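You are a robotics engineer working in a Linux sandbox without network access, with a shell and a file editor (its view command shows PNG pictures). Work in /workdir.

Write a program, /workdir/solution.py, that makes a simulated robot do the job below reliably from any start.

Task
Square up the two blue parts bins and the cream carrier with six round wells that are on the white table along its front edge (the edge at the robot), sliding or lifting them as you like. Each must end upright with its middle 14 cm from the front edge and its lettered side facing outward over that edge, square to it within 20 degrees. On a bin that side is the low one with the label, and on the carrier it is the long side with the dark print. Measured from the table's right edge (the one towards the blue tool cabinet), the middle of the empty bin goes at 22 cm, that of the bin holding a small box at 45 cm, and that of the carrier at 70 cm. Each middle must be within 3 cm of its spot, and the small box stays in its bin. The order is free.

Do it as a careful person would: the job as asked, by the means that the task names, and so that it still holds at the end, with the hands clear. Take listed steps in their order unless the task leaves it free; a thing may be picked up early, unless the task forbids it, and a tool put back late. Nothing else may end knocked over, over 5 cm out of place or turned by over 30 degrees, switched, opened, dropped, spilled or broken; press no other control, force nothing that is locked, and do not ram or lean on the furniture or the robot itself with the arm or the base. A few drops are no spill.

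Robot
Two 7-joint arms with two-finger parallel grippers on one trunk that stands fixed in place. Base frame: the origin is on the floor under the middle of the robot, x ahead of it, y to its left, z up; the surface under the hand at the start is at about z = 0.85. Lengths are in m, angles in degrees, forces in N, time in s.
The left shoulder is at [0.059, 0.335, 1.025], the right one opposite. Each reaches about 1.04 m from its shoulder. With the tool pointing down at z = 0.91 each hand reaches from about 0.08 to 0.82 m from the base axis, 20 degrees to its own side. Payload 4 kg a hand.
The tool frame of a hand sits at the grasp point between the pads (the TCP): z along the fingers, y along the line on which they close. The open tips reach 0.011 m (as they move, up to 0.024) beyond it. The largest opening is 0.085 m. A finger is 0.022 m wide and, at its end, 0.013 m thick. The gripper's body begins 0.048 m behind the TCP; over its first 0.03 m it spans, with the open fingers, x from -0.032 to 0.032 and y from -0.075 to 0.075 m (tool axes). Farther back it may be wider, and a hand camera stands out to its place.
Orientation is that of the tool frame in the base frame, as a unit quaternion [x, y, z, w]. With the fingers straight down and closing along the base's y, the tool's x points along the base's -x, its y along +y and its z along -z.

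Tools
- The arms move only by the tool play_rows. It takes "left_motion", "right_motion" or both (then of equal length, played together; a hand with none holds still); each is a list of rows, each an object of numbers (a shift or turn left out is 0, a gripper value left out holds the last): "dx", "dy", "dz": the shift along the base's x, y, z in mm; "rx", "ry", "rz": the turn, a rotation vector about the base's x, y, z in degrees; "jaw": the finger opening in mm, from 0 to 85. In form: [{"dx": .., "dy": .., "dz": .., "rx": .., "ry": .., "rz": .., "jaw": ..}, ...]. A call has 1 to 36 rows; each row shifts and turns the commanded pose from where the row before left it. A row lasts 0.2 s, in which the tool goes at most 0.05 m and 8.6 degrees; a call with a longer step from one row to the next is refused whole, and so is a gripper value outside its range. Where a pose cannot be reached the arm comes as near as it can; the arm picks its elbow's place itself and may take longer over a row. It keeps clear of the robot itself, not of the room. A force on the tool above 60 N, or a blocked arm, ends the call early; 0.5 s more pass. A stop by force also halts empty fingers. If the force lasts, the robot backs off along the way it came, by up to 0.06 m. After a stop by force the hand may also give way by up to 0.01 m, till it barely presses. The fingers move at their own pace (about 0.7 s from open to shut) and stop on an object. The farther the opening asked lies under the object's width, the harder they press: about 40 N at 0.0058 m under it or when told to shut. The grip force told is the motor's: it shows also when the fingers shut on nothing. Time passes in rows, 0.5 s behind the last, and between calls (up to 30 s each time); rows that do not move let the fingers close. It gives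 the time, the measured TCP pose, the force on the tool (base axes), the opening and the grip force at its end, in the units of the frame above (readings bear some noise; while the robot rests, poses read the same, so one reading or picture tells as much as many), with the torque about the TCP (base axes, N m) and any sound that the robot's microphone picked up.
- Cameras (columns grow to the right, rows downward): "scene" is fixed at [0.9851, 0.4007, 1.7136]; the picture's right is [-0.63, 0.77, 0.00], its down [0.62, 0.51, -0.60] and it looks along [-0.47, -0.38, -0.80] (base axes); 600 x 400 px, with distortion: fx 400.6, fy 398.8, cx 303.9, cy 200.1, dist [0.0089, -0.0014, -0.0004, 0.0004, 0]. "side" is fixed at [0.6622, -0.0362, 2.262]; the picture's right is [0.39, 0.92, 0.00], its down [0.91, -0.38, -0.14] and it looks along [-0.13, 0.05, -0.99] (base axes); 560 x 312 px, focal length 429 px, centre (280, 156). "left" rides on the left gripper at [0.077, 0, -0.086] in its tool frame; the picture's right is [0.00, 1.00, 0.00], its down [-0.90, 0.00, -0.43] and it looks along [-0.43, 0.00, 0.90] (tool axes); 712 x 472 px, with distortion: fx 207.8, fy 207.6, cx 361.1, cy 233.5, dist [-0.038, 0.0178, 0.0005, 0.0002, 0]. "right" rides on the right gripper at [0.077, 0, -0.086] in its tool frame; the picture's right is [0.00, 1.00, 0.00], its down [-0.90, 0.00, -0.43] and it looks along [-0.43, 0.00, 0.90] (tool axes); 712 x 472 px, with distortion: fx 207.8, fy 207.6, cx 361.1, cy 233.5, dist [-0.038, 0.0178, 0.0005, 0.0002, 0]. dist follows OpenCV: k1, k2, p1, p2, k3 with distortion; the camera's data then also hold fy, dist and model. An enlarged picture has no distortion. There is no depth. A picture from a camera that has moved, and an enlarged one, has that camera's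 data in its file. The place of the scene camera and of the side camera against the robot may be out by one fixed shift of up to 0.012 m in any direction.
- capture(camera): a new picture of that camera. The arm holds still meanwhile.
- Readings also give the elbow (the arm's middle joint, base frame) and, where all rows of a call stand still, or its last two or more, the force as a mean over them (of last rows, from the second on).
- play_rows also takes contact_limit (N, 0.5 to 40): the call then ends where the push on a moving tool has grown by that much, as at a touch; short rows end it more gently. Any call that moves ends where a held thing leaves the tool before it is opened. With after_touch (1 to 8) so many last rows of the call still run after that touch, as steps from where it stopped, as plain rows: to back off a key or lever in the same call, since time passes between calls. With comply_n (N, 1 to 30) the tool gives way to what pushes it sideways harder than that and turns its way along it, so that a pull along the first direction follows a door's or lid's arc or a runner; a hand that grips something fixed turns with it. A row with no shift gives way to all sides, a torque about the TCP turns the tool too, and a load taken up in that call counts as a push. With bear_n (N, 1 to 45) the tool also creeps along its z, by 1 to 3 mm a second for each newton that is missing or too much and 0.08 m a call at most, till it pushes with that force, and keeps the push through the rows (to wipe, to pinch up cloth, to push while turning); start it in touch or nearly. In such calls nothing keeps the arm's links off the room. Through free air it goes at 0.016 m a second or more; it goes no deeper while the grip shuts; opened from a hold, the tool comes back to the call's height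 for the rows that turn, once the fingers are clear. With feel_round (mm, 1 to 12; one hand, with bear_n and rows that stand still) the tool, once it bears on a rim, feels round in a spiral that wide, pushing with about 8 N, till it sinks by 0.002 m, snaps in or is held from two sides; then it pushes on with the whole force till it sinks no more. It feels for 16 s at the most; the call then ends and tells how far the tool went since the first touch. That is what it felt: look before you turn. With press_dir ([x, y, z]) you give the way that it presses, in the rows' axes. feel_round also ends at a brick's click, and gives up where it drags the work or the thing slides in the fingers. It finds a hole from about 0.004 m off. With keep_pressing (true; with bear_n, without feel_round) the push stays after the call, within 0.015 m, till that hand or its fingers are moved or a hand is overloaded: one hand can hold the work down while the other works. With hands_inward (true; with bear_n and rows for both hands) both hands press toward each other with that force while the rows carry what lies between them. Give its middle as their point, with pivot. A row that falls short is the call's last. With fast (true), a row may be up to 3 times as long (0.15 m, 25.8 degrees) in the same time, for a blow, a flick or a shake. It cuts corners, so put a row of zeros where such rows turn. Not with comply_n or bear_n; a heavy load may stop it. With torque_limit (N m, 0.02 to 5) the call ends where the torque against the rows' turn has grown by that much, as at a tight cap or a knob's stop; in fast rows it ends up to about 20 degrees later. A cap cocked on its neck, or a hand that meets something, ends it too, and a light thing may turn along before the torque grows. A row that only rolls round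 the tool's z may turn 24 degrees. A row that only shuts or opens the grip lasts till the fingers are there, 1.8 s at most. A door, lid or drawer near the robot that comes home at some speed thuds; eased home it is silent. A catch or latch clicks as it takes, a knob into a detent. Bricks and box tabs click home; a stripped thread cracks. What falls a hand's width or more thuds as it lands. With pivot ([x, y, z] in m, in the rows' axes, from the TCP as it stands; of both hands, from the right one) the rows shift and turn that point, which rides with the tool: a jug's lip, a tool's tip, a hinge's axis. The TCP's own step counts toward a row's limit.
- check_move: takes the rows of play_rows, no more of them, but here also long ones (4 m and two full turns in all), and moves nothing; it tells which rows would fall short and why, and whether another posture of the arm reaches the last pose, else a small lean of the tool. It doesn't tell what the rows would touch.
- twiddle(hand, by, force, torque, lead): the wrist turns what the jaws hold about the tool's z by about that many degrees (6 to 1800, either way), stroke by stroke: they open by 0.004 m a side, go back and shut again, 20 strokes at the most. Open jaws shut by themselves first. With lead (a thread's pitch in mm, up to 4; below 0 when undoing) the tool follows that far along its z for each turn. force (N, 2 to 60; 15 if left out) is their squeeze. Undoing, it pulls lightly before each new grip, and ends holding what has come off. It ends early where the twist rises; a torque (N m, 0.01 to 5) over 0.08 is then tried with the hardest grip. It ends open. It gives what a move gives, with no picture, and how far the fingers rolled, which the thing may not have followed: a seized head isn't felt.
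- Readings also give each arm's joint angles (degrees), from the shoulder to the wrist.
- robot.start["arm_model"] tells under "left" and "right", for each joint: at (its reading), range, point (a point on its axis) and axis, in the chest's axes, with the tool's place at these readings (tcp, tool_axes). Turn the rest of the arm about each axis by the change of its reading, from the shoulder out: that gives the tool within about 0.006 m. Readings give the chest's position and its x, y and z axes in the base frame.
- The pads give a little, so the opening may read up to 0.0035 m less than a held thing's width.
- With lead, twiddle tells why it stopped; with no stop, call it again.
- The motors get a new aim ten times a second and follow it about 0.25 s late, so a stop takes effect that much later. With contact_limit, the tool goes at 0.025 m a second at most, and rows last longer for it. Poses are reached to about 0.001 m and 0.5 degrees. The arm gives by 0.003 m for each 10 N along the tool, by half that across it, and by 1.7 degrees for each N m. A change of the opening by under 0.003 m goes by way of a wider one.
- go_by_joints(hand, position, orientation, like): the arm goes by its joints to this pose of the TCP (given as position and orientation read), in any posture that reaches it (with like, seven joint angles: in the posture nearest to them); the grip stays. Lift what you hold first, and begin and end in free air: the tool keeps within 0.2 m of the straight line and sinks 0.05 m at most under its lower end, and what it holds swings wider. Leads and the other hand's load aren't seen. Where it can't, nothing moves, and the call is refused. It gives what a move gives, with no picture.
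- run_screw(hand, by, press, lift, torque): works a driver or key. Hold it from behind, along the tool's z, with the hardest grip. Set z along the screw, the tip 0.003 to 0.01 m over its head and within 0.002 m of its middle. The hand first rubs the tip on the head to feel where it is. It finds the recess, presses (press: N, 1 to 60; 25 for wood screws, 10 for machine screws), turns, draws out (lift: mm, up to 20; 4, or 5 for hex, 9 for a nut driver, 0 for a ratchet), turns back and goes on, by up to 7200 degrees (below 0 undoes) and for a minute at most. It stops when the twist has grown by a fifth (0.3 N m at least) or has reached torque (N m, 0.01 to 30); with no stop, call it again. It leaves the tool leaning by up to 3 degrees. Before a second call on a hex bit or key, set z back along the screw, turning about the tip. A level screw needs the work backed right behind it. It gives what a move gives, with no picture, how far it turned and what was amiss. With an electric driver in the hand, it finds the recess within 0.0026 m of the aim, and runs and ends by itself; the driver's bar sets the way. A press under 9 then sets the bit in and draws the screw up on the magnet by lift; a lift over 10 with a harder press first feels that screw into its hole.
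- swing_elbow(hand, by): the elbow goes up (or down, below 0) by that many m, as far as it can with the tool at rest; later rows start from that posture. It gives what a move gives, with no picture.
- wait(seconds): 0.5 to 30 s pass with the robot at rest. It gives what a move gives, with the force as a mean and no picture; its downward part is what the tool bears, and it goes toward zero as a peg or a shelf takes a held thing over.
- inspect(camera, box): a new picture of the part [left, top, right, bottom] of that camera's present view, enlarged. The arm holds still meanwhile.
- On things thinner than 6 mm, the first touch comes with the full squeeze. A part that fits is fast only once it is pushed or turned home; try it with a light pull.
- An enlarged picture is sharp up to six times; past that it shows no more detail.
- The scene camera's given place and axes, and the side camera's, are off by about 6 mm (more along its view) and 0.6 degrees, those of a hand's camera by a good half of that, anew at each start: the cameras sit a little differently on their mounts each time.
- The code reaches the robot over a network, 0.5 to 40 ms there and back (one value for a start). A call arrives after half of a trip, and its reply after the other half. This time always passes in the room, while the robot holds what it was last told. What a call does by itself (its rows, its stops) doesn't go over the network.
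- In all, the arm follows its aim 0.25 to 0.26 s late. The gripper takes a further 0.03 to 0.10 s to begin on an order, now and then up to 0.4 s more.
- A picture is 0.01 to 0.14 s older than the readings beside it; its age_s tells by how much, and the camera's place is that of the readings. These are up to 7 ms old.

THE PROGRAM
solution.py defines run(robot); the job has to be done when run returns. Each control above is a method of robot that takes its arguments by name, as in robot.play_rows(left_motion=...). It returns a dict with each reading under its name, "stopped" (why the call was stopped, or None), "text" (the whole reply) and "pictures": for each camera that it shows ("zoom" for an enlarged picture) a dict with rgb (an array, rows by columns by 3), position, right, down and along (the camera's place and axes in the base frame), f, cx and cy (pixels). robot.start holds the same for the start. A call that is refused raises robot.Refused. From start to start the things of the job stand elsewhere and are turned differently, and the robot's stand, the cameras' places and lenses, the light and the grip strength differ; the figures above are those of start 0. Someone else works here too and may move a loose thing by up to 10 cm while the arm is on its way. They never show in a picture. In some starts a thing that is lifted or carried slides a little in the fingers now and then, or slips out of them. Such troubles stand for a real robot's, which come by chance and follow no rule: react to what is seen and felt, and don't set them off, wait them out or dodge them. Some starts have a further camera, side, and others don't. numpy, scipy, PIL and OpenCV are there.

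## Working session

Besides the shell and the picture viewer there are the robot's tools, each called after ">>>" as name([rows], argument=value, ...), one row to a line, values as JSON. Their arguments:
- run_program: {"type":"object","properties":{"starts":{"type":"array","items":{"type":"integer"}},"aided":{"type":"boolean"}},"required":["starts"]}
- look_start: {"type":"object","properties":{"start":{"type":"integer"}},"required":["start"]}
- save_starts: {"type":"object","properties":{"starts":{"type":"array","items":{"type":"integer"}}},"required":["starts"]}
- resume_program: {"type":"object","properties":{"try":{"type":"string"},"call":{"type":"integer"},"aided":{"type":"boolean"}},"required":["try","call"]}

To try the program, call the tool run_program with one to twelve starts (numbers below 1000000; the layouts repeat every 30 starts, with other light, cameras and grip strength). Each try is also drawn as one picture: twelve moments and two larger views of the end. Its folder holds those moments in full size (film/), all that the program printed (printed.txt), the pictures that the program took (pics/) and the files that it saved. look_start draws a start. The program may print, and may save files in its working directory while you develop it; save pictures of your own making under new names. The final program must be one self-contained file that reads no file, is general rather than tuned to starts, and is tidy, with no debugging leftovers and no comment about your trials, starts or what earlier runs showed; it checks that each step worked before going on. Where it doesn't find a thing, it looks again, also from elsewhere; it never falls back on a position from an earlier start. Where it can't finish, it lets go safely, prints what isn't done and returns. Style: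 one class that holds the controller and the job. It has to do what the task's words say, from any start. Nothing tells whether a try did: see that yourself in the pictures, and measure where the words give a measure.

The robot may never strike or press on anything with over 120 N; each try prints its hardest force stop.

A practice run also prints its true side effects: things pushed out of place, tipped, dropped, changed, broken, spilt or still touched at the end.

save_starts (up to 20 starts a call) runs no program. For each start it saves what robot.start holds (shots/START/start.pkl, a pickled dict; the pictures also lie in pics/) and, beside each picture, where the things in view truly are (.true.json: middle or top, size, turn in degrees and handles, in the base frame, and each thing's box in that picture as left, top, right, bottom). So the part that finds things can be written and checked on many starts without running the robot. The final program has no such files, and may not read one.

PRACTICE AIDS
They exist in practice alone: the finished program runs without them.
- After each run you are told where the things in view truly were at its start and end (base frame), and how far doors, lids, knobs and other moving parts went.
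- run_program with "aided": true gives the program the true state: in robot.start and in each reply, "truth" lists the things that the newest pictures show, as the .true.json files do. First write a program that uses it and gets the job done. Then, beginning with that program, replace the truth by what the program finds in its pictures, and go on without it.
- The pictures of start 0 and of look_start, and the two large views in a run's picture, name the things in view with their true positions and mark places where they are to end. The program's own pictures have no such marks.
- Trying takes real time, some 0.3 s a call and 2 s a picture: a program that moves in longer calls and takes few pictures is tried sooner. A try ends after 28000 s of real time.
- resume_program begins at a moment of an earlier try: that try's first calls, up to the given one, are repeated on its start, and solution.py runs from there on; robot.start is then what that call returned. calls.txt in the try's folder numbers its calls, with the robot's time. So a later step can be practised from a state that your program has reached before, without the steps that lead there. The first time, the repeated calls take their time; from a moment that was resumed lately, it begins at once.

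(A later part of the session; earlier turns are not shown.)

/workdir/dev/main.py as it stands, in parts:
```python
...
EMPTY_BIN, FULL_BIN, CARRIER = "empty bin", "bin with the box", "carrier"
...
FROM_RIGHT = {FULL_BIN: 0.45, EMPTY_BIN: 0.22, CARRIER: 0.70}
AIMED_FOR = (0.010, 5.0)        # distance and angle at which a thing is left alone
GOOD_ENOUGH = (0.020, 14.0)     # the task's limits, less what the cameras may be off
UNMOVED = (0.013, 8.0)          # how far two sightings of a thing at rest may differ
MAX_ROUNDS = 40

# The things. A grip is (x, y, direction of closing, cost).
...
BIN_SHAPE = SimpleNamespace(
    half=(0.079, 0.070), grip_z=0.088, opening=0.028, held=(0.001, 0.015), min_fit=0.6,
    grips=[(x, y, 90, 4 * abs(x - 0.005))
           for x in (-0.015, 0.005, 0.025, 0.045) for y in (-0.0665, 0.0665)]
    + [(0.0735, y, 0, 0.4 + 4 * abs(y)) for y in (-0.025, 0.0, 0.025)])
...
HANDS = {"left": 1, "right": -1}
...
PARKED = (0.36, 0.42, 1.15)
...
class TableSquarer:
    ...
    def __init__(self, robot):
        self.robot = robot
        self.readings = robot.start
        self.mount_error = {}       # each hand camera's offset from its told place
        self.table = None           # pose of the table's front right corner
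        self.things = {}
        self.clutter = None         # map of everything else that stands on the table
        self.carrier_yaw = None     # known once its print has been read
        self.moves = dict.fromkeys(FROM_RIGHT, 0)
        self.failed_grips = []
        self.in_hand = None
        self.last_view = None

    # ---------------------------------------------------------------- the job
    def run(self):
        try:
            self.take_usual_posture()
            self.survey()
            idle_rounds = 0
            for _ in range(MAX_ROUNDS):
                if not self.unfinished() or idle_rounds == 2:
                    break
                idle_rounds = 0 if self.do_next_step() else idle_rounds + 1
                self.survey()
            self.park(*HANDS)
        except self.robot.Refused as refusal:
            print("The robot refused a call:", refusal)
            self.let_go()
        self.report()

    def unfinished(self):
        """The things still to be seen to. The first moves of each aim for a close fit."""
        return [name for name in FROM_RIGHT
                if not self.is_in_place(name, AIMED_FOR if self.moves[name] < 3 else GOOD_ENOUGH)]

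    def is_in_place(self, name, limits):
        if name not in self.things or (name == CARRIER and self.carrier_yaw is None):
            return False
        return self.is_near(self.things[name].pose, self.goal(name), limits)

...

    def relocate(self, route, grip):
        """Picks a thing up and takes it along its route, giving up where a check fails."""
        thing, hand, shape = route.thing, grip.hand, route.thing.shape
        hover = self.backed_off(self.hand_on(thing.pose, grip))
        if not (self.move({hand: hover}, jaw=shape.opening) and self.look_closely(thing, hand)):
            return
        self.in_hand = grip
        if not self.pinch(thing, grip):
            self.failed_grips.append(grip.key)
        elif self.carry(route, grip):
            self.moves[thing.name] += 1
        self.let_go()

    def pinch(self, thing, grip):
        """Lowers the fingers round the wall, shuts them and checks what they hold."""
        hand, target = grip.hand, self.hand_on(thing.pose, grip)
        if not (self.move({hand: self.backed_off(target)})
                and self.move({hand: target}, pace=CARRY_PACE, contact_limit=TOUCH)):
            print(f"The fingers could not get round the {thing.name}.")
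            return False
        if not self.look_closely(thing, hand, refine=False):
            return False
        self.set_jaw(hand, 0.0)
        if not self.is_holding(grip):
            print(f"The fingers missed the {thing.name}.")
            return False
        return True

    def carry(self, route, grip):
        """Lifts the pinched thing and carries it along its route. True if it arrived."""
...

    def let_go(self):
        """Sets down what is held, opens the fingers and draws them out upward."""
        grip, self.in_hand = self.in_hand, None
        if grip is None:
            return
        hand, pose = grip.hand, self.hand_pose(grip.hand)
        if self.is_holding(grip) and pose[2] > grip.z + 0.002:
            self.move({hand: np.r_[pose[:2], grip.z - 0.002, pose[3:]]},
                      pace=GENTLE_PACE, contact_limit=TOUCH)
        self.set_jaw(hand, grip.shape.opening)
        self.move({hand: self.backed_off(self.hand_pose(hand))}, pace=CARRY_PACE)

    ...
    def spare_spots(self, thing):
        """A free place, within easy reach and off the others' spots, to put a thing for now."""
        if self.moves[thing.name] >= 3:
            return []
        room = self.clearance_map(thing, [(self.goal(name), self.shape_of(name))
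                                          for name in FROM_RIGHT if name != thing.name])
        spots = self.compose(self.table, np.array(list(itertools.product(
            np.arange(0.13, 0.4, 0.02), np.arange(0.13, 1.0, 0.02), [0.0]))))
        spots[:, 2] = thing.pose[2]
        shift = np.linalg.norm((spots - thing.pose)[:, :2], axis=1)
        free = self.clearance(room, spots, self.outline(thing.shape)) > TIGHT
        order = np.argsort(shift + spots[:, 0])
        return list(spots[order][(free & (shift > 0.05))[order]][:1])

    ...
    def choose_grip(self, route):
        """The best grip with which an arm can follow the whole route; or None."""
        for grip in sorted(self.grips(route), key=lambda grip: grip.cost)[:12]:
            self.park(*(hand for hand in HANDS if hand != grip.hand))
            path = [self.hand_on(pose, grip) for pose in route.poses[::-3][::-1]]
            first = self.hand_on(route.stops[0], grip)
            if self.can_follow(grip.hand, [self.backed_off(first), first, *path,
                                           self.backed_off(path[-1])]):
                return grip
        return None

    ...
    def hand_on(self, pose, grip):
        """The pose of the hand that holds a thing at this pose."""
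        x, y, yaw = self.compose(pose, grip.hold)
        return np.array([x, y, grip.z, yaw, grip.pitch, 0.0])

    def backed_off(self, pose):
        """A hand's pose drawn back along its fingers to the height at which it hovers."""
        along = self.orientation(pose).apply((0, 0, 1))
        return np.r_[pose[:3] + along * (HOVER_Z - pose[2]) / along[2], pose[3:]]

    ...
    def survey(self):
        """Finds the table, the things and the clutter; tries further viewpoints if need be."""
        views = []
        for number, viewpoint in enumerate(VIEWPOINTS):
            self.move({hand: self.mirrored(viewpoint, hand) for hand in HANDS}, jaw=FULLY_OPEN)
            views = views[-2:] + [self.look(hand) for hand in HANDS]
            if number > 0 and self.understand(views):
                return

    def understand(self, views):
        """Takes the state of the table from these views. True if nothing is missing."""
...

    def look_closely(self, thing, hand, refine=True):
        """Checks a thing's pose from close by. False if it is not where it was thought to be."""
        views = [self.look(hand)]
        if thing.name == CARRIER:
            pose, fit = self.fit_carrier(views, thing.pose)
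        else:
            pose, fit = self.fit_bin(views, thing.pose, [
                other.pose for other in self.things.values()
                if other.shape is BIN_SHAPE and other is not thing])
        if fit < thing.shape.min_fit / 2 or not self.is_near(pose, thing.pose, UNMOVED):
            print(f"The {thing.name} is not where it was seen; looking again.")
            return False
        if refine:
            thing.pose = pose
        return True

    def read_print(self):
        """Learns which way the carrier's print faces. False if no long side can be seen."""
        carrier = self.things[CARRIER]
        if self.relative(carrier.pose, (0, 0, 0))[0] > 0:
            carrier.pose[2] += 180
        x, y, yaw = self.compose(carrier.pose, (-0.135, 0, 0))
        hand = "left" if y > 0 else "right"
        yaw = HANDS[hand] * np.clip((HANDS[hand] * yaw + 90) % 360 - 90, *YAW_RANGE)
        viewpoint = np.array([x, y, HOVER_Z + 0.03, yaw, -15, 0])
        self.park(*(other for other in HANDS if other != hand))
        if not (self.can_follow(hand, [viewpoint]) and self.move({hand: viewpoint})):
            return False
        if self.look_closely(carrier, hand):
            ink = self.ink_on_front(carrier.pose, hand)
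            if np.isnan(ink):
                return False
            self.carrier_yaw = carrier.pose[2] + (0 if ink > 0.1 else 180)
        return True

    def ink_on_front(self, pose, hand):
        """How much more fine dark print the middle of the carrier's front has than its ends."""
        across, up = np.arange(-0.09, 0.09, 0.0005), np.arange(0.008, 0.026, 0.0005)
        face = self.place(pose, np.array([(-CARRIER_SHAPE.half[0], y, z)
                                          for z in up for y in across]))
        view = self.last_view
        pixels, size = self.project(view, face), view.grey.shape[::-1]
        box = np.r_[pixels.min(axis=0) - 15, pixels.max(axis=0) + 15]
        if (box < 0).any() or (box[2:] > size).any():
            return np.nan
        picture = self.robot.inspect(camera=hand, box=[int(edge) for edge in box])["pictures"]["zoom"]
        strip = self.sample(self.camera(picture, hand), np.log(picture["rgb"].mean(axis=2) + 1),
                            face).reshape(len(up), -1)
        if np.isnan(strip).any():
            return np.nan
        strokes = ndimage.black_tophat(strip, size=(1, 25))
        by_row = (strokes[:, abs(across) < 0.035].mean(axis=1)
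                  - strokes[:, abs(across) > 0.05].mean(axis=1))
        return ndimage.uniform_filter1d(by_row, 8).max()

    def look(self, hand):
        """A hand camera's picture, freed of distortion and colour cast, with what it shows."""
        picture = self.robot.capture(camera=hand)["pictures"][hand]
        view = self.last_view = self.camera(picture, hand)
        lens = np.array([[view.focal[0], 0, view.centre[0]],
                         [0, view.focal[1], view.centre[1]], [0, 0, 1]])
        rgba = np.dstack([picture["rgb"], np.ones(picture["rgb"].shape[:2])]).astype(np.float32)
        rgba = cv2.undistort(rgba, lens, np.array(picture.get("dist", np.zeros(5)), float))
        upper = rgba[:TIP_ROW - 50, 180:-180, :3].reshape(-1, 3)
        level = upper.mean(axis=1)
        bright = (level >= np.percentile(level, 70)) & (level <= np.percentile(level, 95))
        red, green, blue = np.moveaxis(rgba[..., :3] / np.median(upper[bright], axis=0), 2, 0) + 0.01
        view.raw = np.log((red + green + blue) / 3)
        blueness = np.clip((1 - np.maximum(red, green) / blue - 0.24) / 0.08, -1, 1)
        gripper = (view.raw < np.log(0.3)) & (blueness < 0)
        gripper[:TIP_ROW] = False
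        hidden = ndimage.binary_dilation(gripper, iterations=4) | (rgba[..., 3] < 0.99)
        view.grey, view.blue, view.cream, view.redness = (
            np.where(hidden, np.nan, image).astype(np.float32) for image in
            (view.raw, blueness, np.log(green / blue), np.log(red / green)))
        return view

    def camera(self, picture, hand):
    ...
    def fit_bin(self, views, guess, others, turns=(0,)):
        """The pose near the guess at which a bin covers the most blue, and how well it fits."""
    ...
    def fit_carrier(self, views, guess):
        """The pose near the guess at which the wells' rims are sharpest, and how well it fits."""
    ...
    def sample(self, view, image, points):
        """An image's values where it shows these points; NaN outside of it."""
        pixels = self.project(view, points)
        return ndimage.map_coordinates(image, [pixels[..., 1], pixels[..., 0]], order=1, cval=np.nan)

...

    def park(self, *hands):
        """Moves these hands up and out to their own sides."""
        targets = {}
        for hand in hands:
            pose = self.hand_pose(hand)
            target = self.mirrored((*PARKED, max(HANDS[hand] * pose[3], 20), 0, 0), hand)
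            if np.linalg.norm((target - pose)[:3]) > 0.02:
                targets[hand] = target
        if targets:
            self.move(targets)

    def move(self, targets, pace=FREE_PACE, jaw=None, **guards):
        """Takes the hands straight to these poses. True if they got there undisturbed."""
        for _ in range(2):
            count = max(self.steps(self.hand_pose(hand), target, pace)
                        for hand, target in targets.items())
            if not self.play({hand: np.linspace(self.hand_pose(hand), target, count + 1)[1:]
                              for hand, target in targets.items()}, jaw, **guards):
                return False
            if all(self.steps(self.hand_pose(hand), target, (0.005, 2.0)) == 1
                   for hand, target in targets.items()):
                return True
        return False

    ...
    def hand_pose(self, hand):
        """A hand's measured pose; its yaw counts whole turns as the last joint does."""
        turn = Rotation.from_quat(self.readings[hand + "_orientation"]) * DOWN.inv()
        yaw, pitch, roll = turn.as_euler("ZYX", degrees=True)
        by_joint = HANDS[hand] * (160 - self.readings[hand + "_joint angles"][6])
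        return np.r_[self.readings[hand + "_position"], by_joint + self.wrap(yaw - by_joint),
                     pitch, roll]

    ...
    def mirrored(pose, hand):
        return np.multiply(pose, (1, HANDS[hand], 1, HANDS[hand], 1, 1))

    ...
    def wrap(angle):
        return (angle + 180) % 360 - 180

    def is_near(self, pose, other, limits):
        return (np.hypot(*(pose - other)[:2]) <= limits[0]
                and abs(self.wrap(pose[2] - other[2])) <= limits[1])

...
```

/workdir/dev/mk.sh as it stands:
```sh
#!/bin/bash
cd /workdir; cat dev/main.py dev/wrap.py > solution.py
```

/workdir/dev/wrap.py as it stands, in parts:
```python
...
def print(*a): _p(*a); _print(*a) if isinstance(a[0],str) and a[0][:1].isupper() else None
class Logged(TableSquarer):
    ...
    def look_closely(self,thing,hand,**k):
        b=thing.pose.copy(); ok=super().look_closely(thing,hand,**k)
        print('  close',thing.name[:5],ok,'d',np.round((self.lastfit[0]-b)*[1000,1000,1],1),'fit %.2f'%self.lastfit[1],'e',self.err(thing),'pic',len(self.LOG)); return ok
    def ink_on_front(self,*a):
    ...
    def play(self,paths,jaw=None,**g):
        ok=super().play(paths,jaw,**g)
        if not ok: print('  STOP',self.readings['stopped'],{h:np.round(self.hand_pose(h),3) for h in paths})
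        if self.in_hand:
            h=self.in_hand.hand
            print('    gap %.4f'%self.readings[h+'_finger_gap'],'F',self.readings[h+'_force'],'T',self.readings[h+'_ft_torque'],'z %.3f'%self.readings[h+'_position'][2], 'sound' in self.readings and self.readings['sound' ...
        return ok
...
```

```bash
cd /workdir; cp dev/main.py dev/main_v1.py; python3 - <<'E'
s=open('dev/main.py').read()
def rep(a,b):
    global s
    assert s.count(a)==1,(s.count(a),a)
    s=s.replace(a,b)
def between(a,b,new):
    global s
    i=s.index(a); j=s.index(b,i); s=s[:i]+new+s[j:]
rep('''        self.moves = dict.fromkeys(FROM_RIGHT, 0)
        self.failed_grips = []
        self.in_hand = None
        self.last_view = None
''','''        self.moves = dict.fromkeys(FROM_RIGHT, 0)
        self.failed_grips = []
''')
rep('''            self.park(*HANDS)
        except self.robot.Refused as refusal:
            print("The robot refused a call:", refusal)
            self.let_go()
''','''        except self.robot.Refused as refusal:
            print("The robot refused a call:", refusal)
''')
rep('''        return [name for name in FROM_RIGHT
                if not self.is_in_place(name, AIMED_FOR if self.moves[name] < 3 else GOOD_ENOUGH)]''',
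'''        return [name for name, moves in self.moves.items()
                if not self.is_in_place(name, AIMED_FOR if moves < PATIENCE else GOOD_ENOUGH)]''')
rep("if self.moves[thing.name] >= 3:","if self.moves[thing.name] >= PATIENCE:")
rep("MAX_ROUNDS = 40\n","PATIENCE = 3                    # moves of one thing after which good enough will do\nMAX_ROUNDS = 40\n")
between('    def relocate(self, route, grip):','    def pinch(','''    def relocate(self, route, grip):
        """Picks a thing up and takes it along its route, giving up where a check fails."""
        thing, hand = route.thing, grip.hand
        hover = self.backed_off(self.hand_on(thing.pose, grip))
        if not (self.move({hand: hover}, jaw=thing.shape.opening)
                and self.look_closely(thing, hand)):
            self.failed_grips.append(grip.key)
            return
        try:
            if not self.pinch(thing, grip):
                self.failed_grips.append(grip.key)
            elif self.carry(route, grip):
                self.moves[thing.name] += 1
        finally:
            self.let_go(grip)

''')
rep('''    def let_go(self):
        """Sets down what is held, opens the fingers and draws them out upward."""
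        grip, self.in_hand = self.in_hand, None
        if grip is None:
            return
''','''    def let_go(self, grip):
        """Sets down what is held, opens the fingers and draws them out upward."""
''')
rep('''            self.park(*(hand for hand in HANDS if hand != grip.hand))
''','')
rep('''        self.park(*(other for other in HANDS if other != hand))
''','')
rep('''            if number > 0 and self.understand(views):
                return
''','''            if number > 0 and self.understand(views):
                break
        self.park()
''')
between('    def look_closely(','    def read_print(','''    def look_closely(self, thing, hand, refine=True):
        """A close view of a thing; None if the thing is not where it was thought to be."""
        view = self.look(hand)
        if thing.name == CARRIER:
            pose, fit = self.fit_carrier([view], thing.pose)
        else:
            pose, fit = self.fit_bin([view], thing.pose, [
                other.pose for other in self.things.values()
                if other.shape is BIN_SHAPE and other is not thing])
        if fit < thing.shape.min_fit / 2 or not self.is_near(pose, thing.pose, UNMOVED):
            print(f"The {thing.name} is not where it was seen; looking again.")
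            return None
        if refine:
            thing.pose = pose
        return view

''')
rep('''        if self.look_closely(carrier, hand):
            ink = self.ink_on_front(carrier.pose, hand)
''','''        view = self.look_closely(carrier, hand)
        if view:
            ink = self.ink_on_front(carrier.pose, view)
''')
rep("def ink_on_front(self, pose, hand):","def ink_on_front(self, pose, view):")
rep("        view = self.last_view\n","")
rep('''        picture = self.robot.inspect(camera=hand, box=[int(edge) for edge in box])["pictures"]["zoom"]
        strip = self.sample(self.camera(picture, hand), np.log(picture["rgb"].mean(axis=2) + 1),
                            face).reshape(len(up), -1)
''','''        zoom = self.robot.inspect(camera=view.hand, box=box.astype(int).tolist())["pictures"]["zoom"]
        strip = self.sample(self.camera(zoom, view.hand), np.log(zoom["rgb"].mean(axis=2) + 1),
                            face).reshape(len(up), -1)
''')
rep("view = self.last_view = self.camera(picture, hand)","view = self.camera(picture, hand)")
rep("            self.park(*HANDS)\n            target","            self.park()\n            target")
between('    def park(self, *hands):','    def move(self','''    def park(self):
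        """Moves both hands up and out to their own sides."""
        yaws = {hand: max(side * self.hand_pose(hand)[3], 20) for hand, side in HANDS.items()}
        self.move({hand: self.mirrored((*PARKED, yaw, 0, 0), hand) for hand, yaw in yaws.items()})

''')
open('dev/main.py','w').write(s)
s=open('dev/wrap.py').read()
rep("        if self.in_hand:\n            h=self.in_hand.hand","        if g:\n            h=list(paths)[0]")
rep("print('  close',thing.name[:5],ok,","print('  close',thing.name[:5],bool(ok),")
open('dev/wrap.py','w').write(s)
E
awk 'length>100{print FILENAME": "FNR": "length}' dev/main.py; python3 -m pyflakes dev/main.py 2>&1 | head; sed -n 1,330p dev/main.py
```

```text
dev/main.py: 424: 101
dev/main.py: 445: 101
dev/main.py: 676: 101
python3.13: No module named pyflakes
"""Squares up two parts bins and a cylinder carrier along the table's front edge.

The hand cameras find the table's corner and the three things. One thing at a time
is pinched, carried just above the table round whatever is in the way, and set down.
After every move everything is looked at afresh, until all three are seen in place.

A thing's pose is (x, y, yaw) in the base frame. In its own frame the lettered side
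faces -x, and z counts from the table. A hand's pose is (x, y, z, yaw, pitch, roll),
with all angles zero when it points straight down with its camera on the robot's side.
Lengths are in metres, angles in degrees.
"""
import itertools
from types import SimpleNamespace

import cv2
import numpy as np
from scipy import ndimage
from scipy.spatial.transform import Rotation

# The job.
TABLE_Z = 0.85
EMPTY_BIN, FULL_BIN, CARRIER = "empty bin", "bin with the box", "carrier"
FROM_FRONT = 0.14
FROM_RIGHT = {FULL_BIN: 0.45, EMPTY_BIN: 0.22, CARRIER: 0.70}
AIMED_FOR = (0.010, 5.0)        # distance and angle at which a thing is left alone
GOOD_ENOUGH = (0.020, 14.0)     # the task's limits, less what the cameras may be off
UNMOVED = (0.013, 8.0)          # how far two sightings of a thing at rest may differ
PATIENCE = 3                    # moves of one thing after which good enough will do
MAX_ROUNDS = 40

# The things. A grip is (x, y, direction of closing, cost).
BIN_PROFILE = [(0.071, 0.0), (0.071, 0.098), (-0.036, 0.098),
               (-0.079, 0.045), (-0.079, 0.018), (-0.056, 0.0)]
BIN_FACES = [np.array([(x, side, z) for x, z in BIN_PROFILE]) for side in (-0.0685, 0.0685)] + [
    np.array([(x0, -half, z0), (x0, half, z0), (x1, half, z1), (x1, -half, z1)])
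    for half, x0, z0, x1, z1 in [
        (0.0685, 0.071, 0.0, 0.071, 0.098),     # back wall
        (0.0685, 0.071, 0.0, -0.056, 0.0),      # floor
        (0.0685, -0.056, 0.0, -0.077, 0.018),   # bevel under the front
        (0.0685, -0.077, 0.018, -0.077, 0.045),  # low front wall
        (0.058, 0.071, 0.097, 0.079, 0.097),    # hanging lip, top
        (0.058, 0.079, 0.097, 0.079, 0.085)]]   # hanging lip, back
BIN_LABEL = np.array([(-0.077, -0.052, 0.018), (-0.077, 0.052, 0.018),
                      (-0.077, 0.052, 0.044), (-0.077, -0.052, 0.044)])
BOX_TOP = 0.085
CARRIER_TOP = 0.03
WELL_RADIUS = 0.025
WELLS = np.array([(x, y, CARRIER_TOP) for x in (-0.0355, 0.0355) for y in (-0.0705, 0.0, 0.0705)])
BIN_SHAPE = SimpleNamespace(
    half=(0.079, 0.070), grip_z=0.088, opening=0.028, held=(0.001, 0.015), min_fit=0.6,
    grips=[(x, y, 90, 4 * abs(x - 0.005))
           for x in (-0.015, 0.005, 0.025, 0.045) for y in (-0.0665, 0.0665)]
    + [(0.0735, y, 0, 0.4 + 4 * abs(y)) for y in (-0.025, 0.0, 0.025)])
CARRIER_SHAPE = SimpleNamespace(
    half=(0.070, 0.105), grip_z=0.034, opening=0.056, held=(0.018, 0.042), min_fit=0.5,
    grips=[(0.0, 0.0, 0, 0.0)]
    + [(x, y, 90, 1.0) for x in (-0.0355, 0.0355) for y in (-0.035, 0.035)])

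# The robot. Hand poses are those of the left hand; the right one's are mirrored.
HANDS = {"left": 1, "right": -1}
DOWN = Rotation.from_quat([0, 1, 0, 0])
SHOULDER = (0.059, 0.335, 1.025)
ARM_LENGTH, HAND_LENGTH = 0.735, 0.31
USUAL_POSTURE = (-10, 15, -30, 67, 8, 100, 150)
YAW_RANGE = (10, 325)
FULLY_OPEN = 0.085
FINGER = (0.022, 0.014)         # width and thickness
HAND_CORNERS = np.array([(x, side * y, z) for side in (-1, 1) for x, y, z in [
    (-0.032, 0.07, -0.048), (0.032, 0.07, -0.048), (0.1, 0.025, -0.075)]])   # body and camera
TIP_ROW = 250                   # of a hand camera's picture: the gripper lies below it
PARKED = (0.36, 0.42, 1.15)
VIEWPOINTS = [(0.45, 0.23, 1.18, 10, 4, 0), (0.57, 0.21, 1.18, 10, -22, 0),
              (0.42, 0.33, 1.18, 25, 12, 0), (0.60, 0.33, 1.14, 15, -15, 0),
              (0.42, 0.16, 1.15, 10, 0, 0), (0.56, 0.16, 1.13, 10, -25, 0)]
HOVER_Z = 1.01
LIFT = 0.016
FREE_PACE, CARRY_PACE, GENTLE_PACE = (0.04, 8.0), (0.012, 4.5), (0.005, 2.0)    # per row
TOUCH, SNAG = 7.0, 12.0         # newtons that stop a descent, and a carry

# The map of the table.
CELL = 0.005
MAP = np.stack(np.meshgrid(np.arange(0.1, 1.1, CELL), np.arange(-0.7, 0.8, CELL), [0.0],
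                           indexing="ij"), axis=-1)[:, :, 0]
ROOMY, TIGHT = 0.035, 0.012     # clearance that is wanted, and the least that will do
TALLEST = 0.125                 # of what stands near the things


class TableSquarer:
    """Looks at the table, plans and moves until the three things stand in their places."""

    def __init__(self, robot):
        self.robot = robot
        self.readings = robot.start
        self.mount_error = {}       # each hand camera's offset from its told place
        self.table = None           # pose of the table's front right corner
        self.things = {}
        self.clutter = None         # map of everything else that stands on the table
        self.carrier_yaw = None     # known once its print has been read
        self.moves = dict.fromkeys(FROM_RIGHT, 0)
        self.failed_grips = []

    # ---------------------------------------------------------------- the job

    def run(self):
        try:
            self.take_usual_posture()
            self.survey()
            idle_rounds = 0
            for _ in range(MAX_ROUNDS):
                if not self.unfinished() or idle_rounds == 2:
                    break
                idle_rounds = 0 if self.do_next_step() else idle_rounds + 1
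                self.survey()
        except self.robot.Refused as refusal:
            print("The robot refused a call:", refusal)
        self.report()

    def unfinished(self):
        """The things still to be seen to. The first moves of each aim for a close fit."""
        return [name for name, moves in self.moves.items()
                if not self.is_in_place(name, AIMED_FOR if moves < PATIENCE else GOOD_ENOUGH)]

    def is_in_place(self, name, limits):
        if name not in self.things or (name == CARRIER and self.carrier_yaw is None):
            return False
        return self.is_near(self.things[name].pose, self.goal(name), limits)

    def goal(self, name):
        return self.compose(self.table, (FROM_FRONT, FROM_RIGHT[name], 0))

    def do_next_step(self):
        """Reads the carrier's print if due, else moves the easiest thing. False if stuck."""
        if CARRIER in self.things and self.carrier_yaw is None and self.read_print():
            return True
        things = [self.things[name] for name in self.unfinished() if name in self.things]
        for destinations in (self.own_spot, self.spare_spots):
            routes = [self.plan_route(thing, goal)
                      for thing in things for goal in destinations(thing)]
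            for route in sorted(filter(None, routes), key=lambda route: route.cost):
                grip = self.choose_grip(route)
                if grip:
                    self.relocate(route, grip)
                    return True
        return False

    def relocate(self, route, grip):
        """Picks a thing up and takes it along its route, giving up where a check fails."""
        thing, hand = route.thing, grip.hand
        hover = self.backed_off(self.hand_on(thing.pose, grip))
        if not (self.move({hand: hover}, jaw=thing.shape.opening)
                and self.look_closely(thing, hand)):
            self.failed_grips.append(grip.key)
            return
        try:
            if not self.pinch(thing, grip):
                self.failed_grips.append(grip.key)
            elif self.carry(route, grip):
                self.moves[thing.name] += 1
        finally:
            self.let_go(grip)

    def pinch(self, thing, grip):
        """Lowers the fingers round the wall, shuts them and checks what they hold."""
        hand, target = grip.hand, self.hand_on(thing.pose, grip)
        if not (self.move({hand: self.backed_off(target)})
                and self.move({hand: target}, pace=CARRY_PACE, contact_limit=TOUCH)):
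            print(f"The fingers could not get round the {thing.name}.")
            return False
        if not self.look_closely(thing, hand, refine=False):
            return False
        self.set_jaw(hand, 0.0)
        if not self.is_holding(grip):
            print(f"The fingers missed the {thing.name}.")
            return False
        return True

    def carry(self, route, grip):
        """Lifts the pinched thing and carries it along its route. True if it arrived."""
        thing, hand = route.thing, grip.hand
        if thing.name == CARRIER:
            self.carrier_yaw = None
        start = self.hand_pose(hand)
        hold = self.relative(thing.pose, start[[0, 1, 3]])
        stops = [thing.pose, *route.stops[1:]]
        legs = [[start + (0, 0, LIFT / 2, 0, 0, 0), start + (0, 0, LIFT, 0, 0, 0)]]
        for here, there in zip(stops, stops[1:]):
            swing = np.radians(abs(there[2] - here[2])) * np.hypot(*hold[:2])
            count = np.ceil(max((np.hypot(*(there - here)[:2]) + swing) / CARRY_PACE[0],
                                abs(there[2] - here[2]) / CARRY_PACE[1]))
            legs.append([np.r_[x, y, start[2] + LIFT, yaw, start[4:]] for x, y, yaw in
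                         self.compose(np.linspace(here, there, int(count) + 1)[1:], hold)])
        for leg in filter(None, legs):
            if not (self.play({hand: leg}, contact_limit=SNAG) and self.is_holding(grip)):
                print(f"The {thing.name} slipped or met something on the way.")
                return False
        return True

    def let_go(self, grip):
        """Sets down what is held, opens the fingers and draws them out upward."""
        hand, pose = grip.hand, self.hand_pose(grip.hand)
        if self.is_holding(grip) and pose[2] > grip.z + 0.002:
            self.move({hand: np.r_[pose[:2], grip.z - 0.002, pose[3:]]},
                      pace=GENTLE_PACE, contact_limit=TOUCH)
        self.set_jaw(hand, grip.shape.opening)
        self.move({hand: self.backed_off(self.hand_pose(hand))}, pace=CARRY_PACE)

    def is_holding(self, grip):
        least, most = grip.shape.held
        return least <= self.readings[grip.hand + "_finger_gap"] <= most

    def report(self):
        for name in FROM_RIGHT:
            if name not in self.things:
                print(f"Not done: the {name} was not found.")
                continue
            ahead, across, yaw = self.relative(self.table, self.things[name].pose)
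            verdict = "Done" if self.is_in_place(name, GOOD_ENOUGH) else "Not done"
            print(f"{verdict}: the {name} is {100 * ahead:.1f} cm from the front edge and "
                  f"{100 * across:.1f} cm from the right edge, turned {self.wrap(yaw):.1f} deg.")

    # --------------------------------------------------------------- planning

    def own_spot(self, thing):
        unread = thing.name == CARRIER and self.carrier_yaw is None
        return [] if unread else [self.goal(thing.name)]

    def spare_spots(self, thing):
        """A free place, within easy reach and off the others' spots, to put a thing for now."""
        if self.moves[thing.name] >= PATIENCE:
            return []
        room = self.clearance_map(thing, [(self.goal(name), self.shape_of(name))
                                          for name in FROM_RIGHT if name != thing.name])
        spots = self.compose(self.table, np.array(list(itertools.product(
            np.arange(0.13, 0.4, 0.02), np.arange(0.13, 1.0, 0.02), [0.0]))))
        spots[:, 2] = thing.pose[2]
        shift = np.linalg.norm((spots - thing.pose)[:, :2], axis=1)
        free = self.clearance(room, spots, self.outline(thing.shape)) > TIGHT
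        order = np.argsort(shift + spots[:, 0])
        return list(spots[order][(free & (shift > 0.05))[order]][:1])

    def plan_route(self, thing, goal):
        """The best way to the goal by one stop, turning before, at or after it; or None."""
        start, outline = thing.pose, self.outline(thing.shape)
        turn = self.wrap(goal[2] - start[2])
        goal = np.r_[goal[:2], start[2] + turn]
        low, high = np.minimum(start, goal) - 0.15, np.maximum(start, goal) + 0.15
        vias = np.array(list(itertools.product(*map(np.arange, low[:2], high[:2], (0.025, 0.025)))))
        on_table = self.relative(self.table, np.c_[vias, np.zeros(len(vias))])[:, :2].min(axis=1)
        vias = [start[:2], (start + goal)[:2] / 2, goal[:2], *vias[on_table > 0.11]]
        stops = np.array([[start, (*via, start[2] + a * turn), (*via, start[2] + b * turn), goal]
                          for via in vias
                          for a, b in itertools.combinations_with_replacement((0, 0.5, 1), 2)])
        poses = np.linspace(stops[:, :-1], stops[:, 1:], 18, axis=2).reshape(len(stops), -1, 3)
        room = self.clearance_map(thing)
        gaps = self.clearance(room, poses, outline)
        steps = np.linalg.norm(np.diff(poses, axis=1) * (1, 1, 0.002), axis=2)
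        lack = np.maximum(1 - gaps / ROOMY, 0)
        costs = (steps * (1 + 8 * lack[:, 1:])).sum(axis=1) + 2 * lack.max(axis=1)
        best = np.argmin(costs)
        if gaps[best].min() < min(TIGHT, gaps[best, 0] - CELL / 2) or gaps[best, -1] < TIGHT:
            return None
        return SimpleNamespace(thing=thing, stops=stops[best], poses=poses[best], room=room,
                               cost=costs[best])

    def choose_grip(self, route):
        """The best grip with which an arm can follow the whole route; or None."""
        for grip in sorted(self.grips(route), key=lambda grip: grip.cost)[:12]:
            path = [self.hand_on(pose, grip) for pose in route.poses[::-3][::-1]]
            first = self.hand_on(route.stops[0], grip)
            if self.can_follow(grip.hand, [self.backed_off(first), first, *path,
                                           self.backed_off(path[-1])]):
                return grip
        return None

    def grips(self, route):
        """Yields each way to pinch the thing that suits the wrist, the arm and the room."""
        thing, shape = route.thing, route.thing.shape
        for (x, y, closing, cost), hand, half_turns, pitch in itertools.product(
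                shape.grips, HANDS, range(-5, 6), (0, -18, 18)):
            grip = SimpleNamespace(
                hand=hand, shape=shape, hold=(x, y, closing - 90 + 180 * half_turns),
                z=TABLE_Z + shape.grip_z, pitch=pitch, key=(thing.name, x, y))
            yaws = HANDS[hand] * (route.stops[:, 2] + grip.hold[2])
            spare_turn = min(yaws.min() - YAW_RANGE[0], YAW_RANGE[1] - yaws.max())
            if spare_turn < 0:
                continue
            stretch = max(self.stretch(hand, self.backed_off(self.hand_on(pose, grip)))
                          for pose in route.stops)
            gap = self.hand_clearance(route, grip)
            if stretch < 0.99 and gap > 0.002:
                grip.cost = (cost + max(1 - gap / 0.02, 0) + 0.7 * (pitch != 0)
                             + 0.3 * stretch + 6 * max(stretch - 0.93, 0)
                             + 0.2 * max(1 - spare_turn / 30, 0) + yaws.min() / 3000
                             + 0.2 * self.failed_grips.count(grip.key))
                yield grip

    def hand_clearance(self, route, grip):
        """The least room that the fingers and the low parts of the hand have on a route."""
        pose = self.hand_on((0, 0, 0), grip)
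        opened, shut, corners = (
            pose[:3] - (0, 0, TABLE_Z) + self.orientation(pose).apply(points) for points in (
                self.finger_outline(grip.shape.opening), self.finger_outline(grip.shape.held[0]),
                HAND_CORNERS))
        carried = np.concatenate([shut, corners[corners[:, 2] < TALLEST]])
        to_content = np.linalg.norm(opened[:, None, :2] - route.thing.content, axis=2)
        return min(self.clearance(route.room, route.stops[[0, -1]], opened).min(),
                   self.clearance(route.room, route.poses, carried).min(),
                   to_content.min(initial=ROOMY))

    def hand_on(self, pose, grip):
        """The pose of the hand that holds a thing at this pose."""
        x, y, yaw = self.compose(pose, grip.hold)
        return np.array([x, y, grip.z, yaw, grip.pitch, 0.0])

    def backed_off(self, pose):
        """A hand's pose drawn back along its fingers to the height at which it hovers."""
        along = self.orientation(pose).apply((0, 0, 1))
        return np.r_[pose[:3] + along * (HOVER_Z - pose[2]) / along[2], pose[3:]]

    def stretch(self, hand, pose):
        """How much of the arm's length a pose takes up."""
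        wrist = pose[:3] - self.orientation(pose).apply((0, 0, HAND_LENGTH))
        return np.linalg.norm(wrist - np.multiply(SHOULDER, (1, HANDS[hand], 1))) / ARM_LENGTH

    def clearance_map(self, thing, reserved=()):
        """Each cell's distance from everything but this thing; below zero inside of it."""
        taken = self.clutter.copy()
        others = [(other.pose, other.shape) for other in self.things.values() if other is not thing]
        for pose, shape in [*others, *reserved]:
            taken |= (abs(self.relative(pose, MAP)[..., :2]) < shape.half).all(axis=-1)
```

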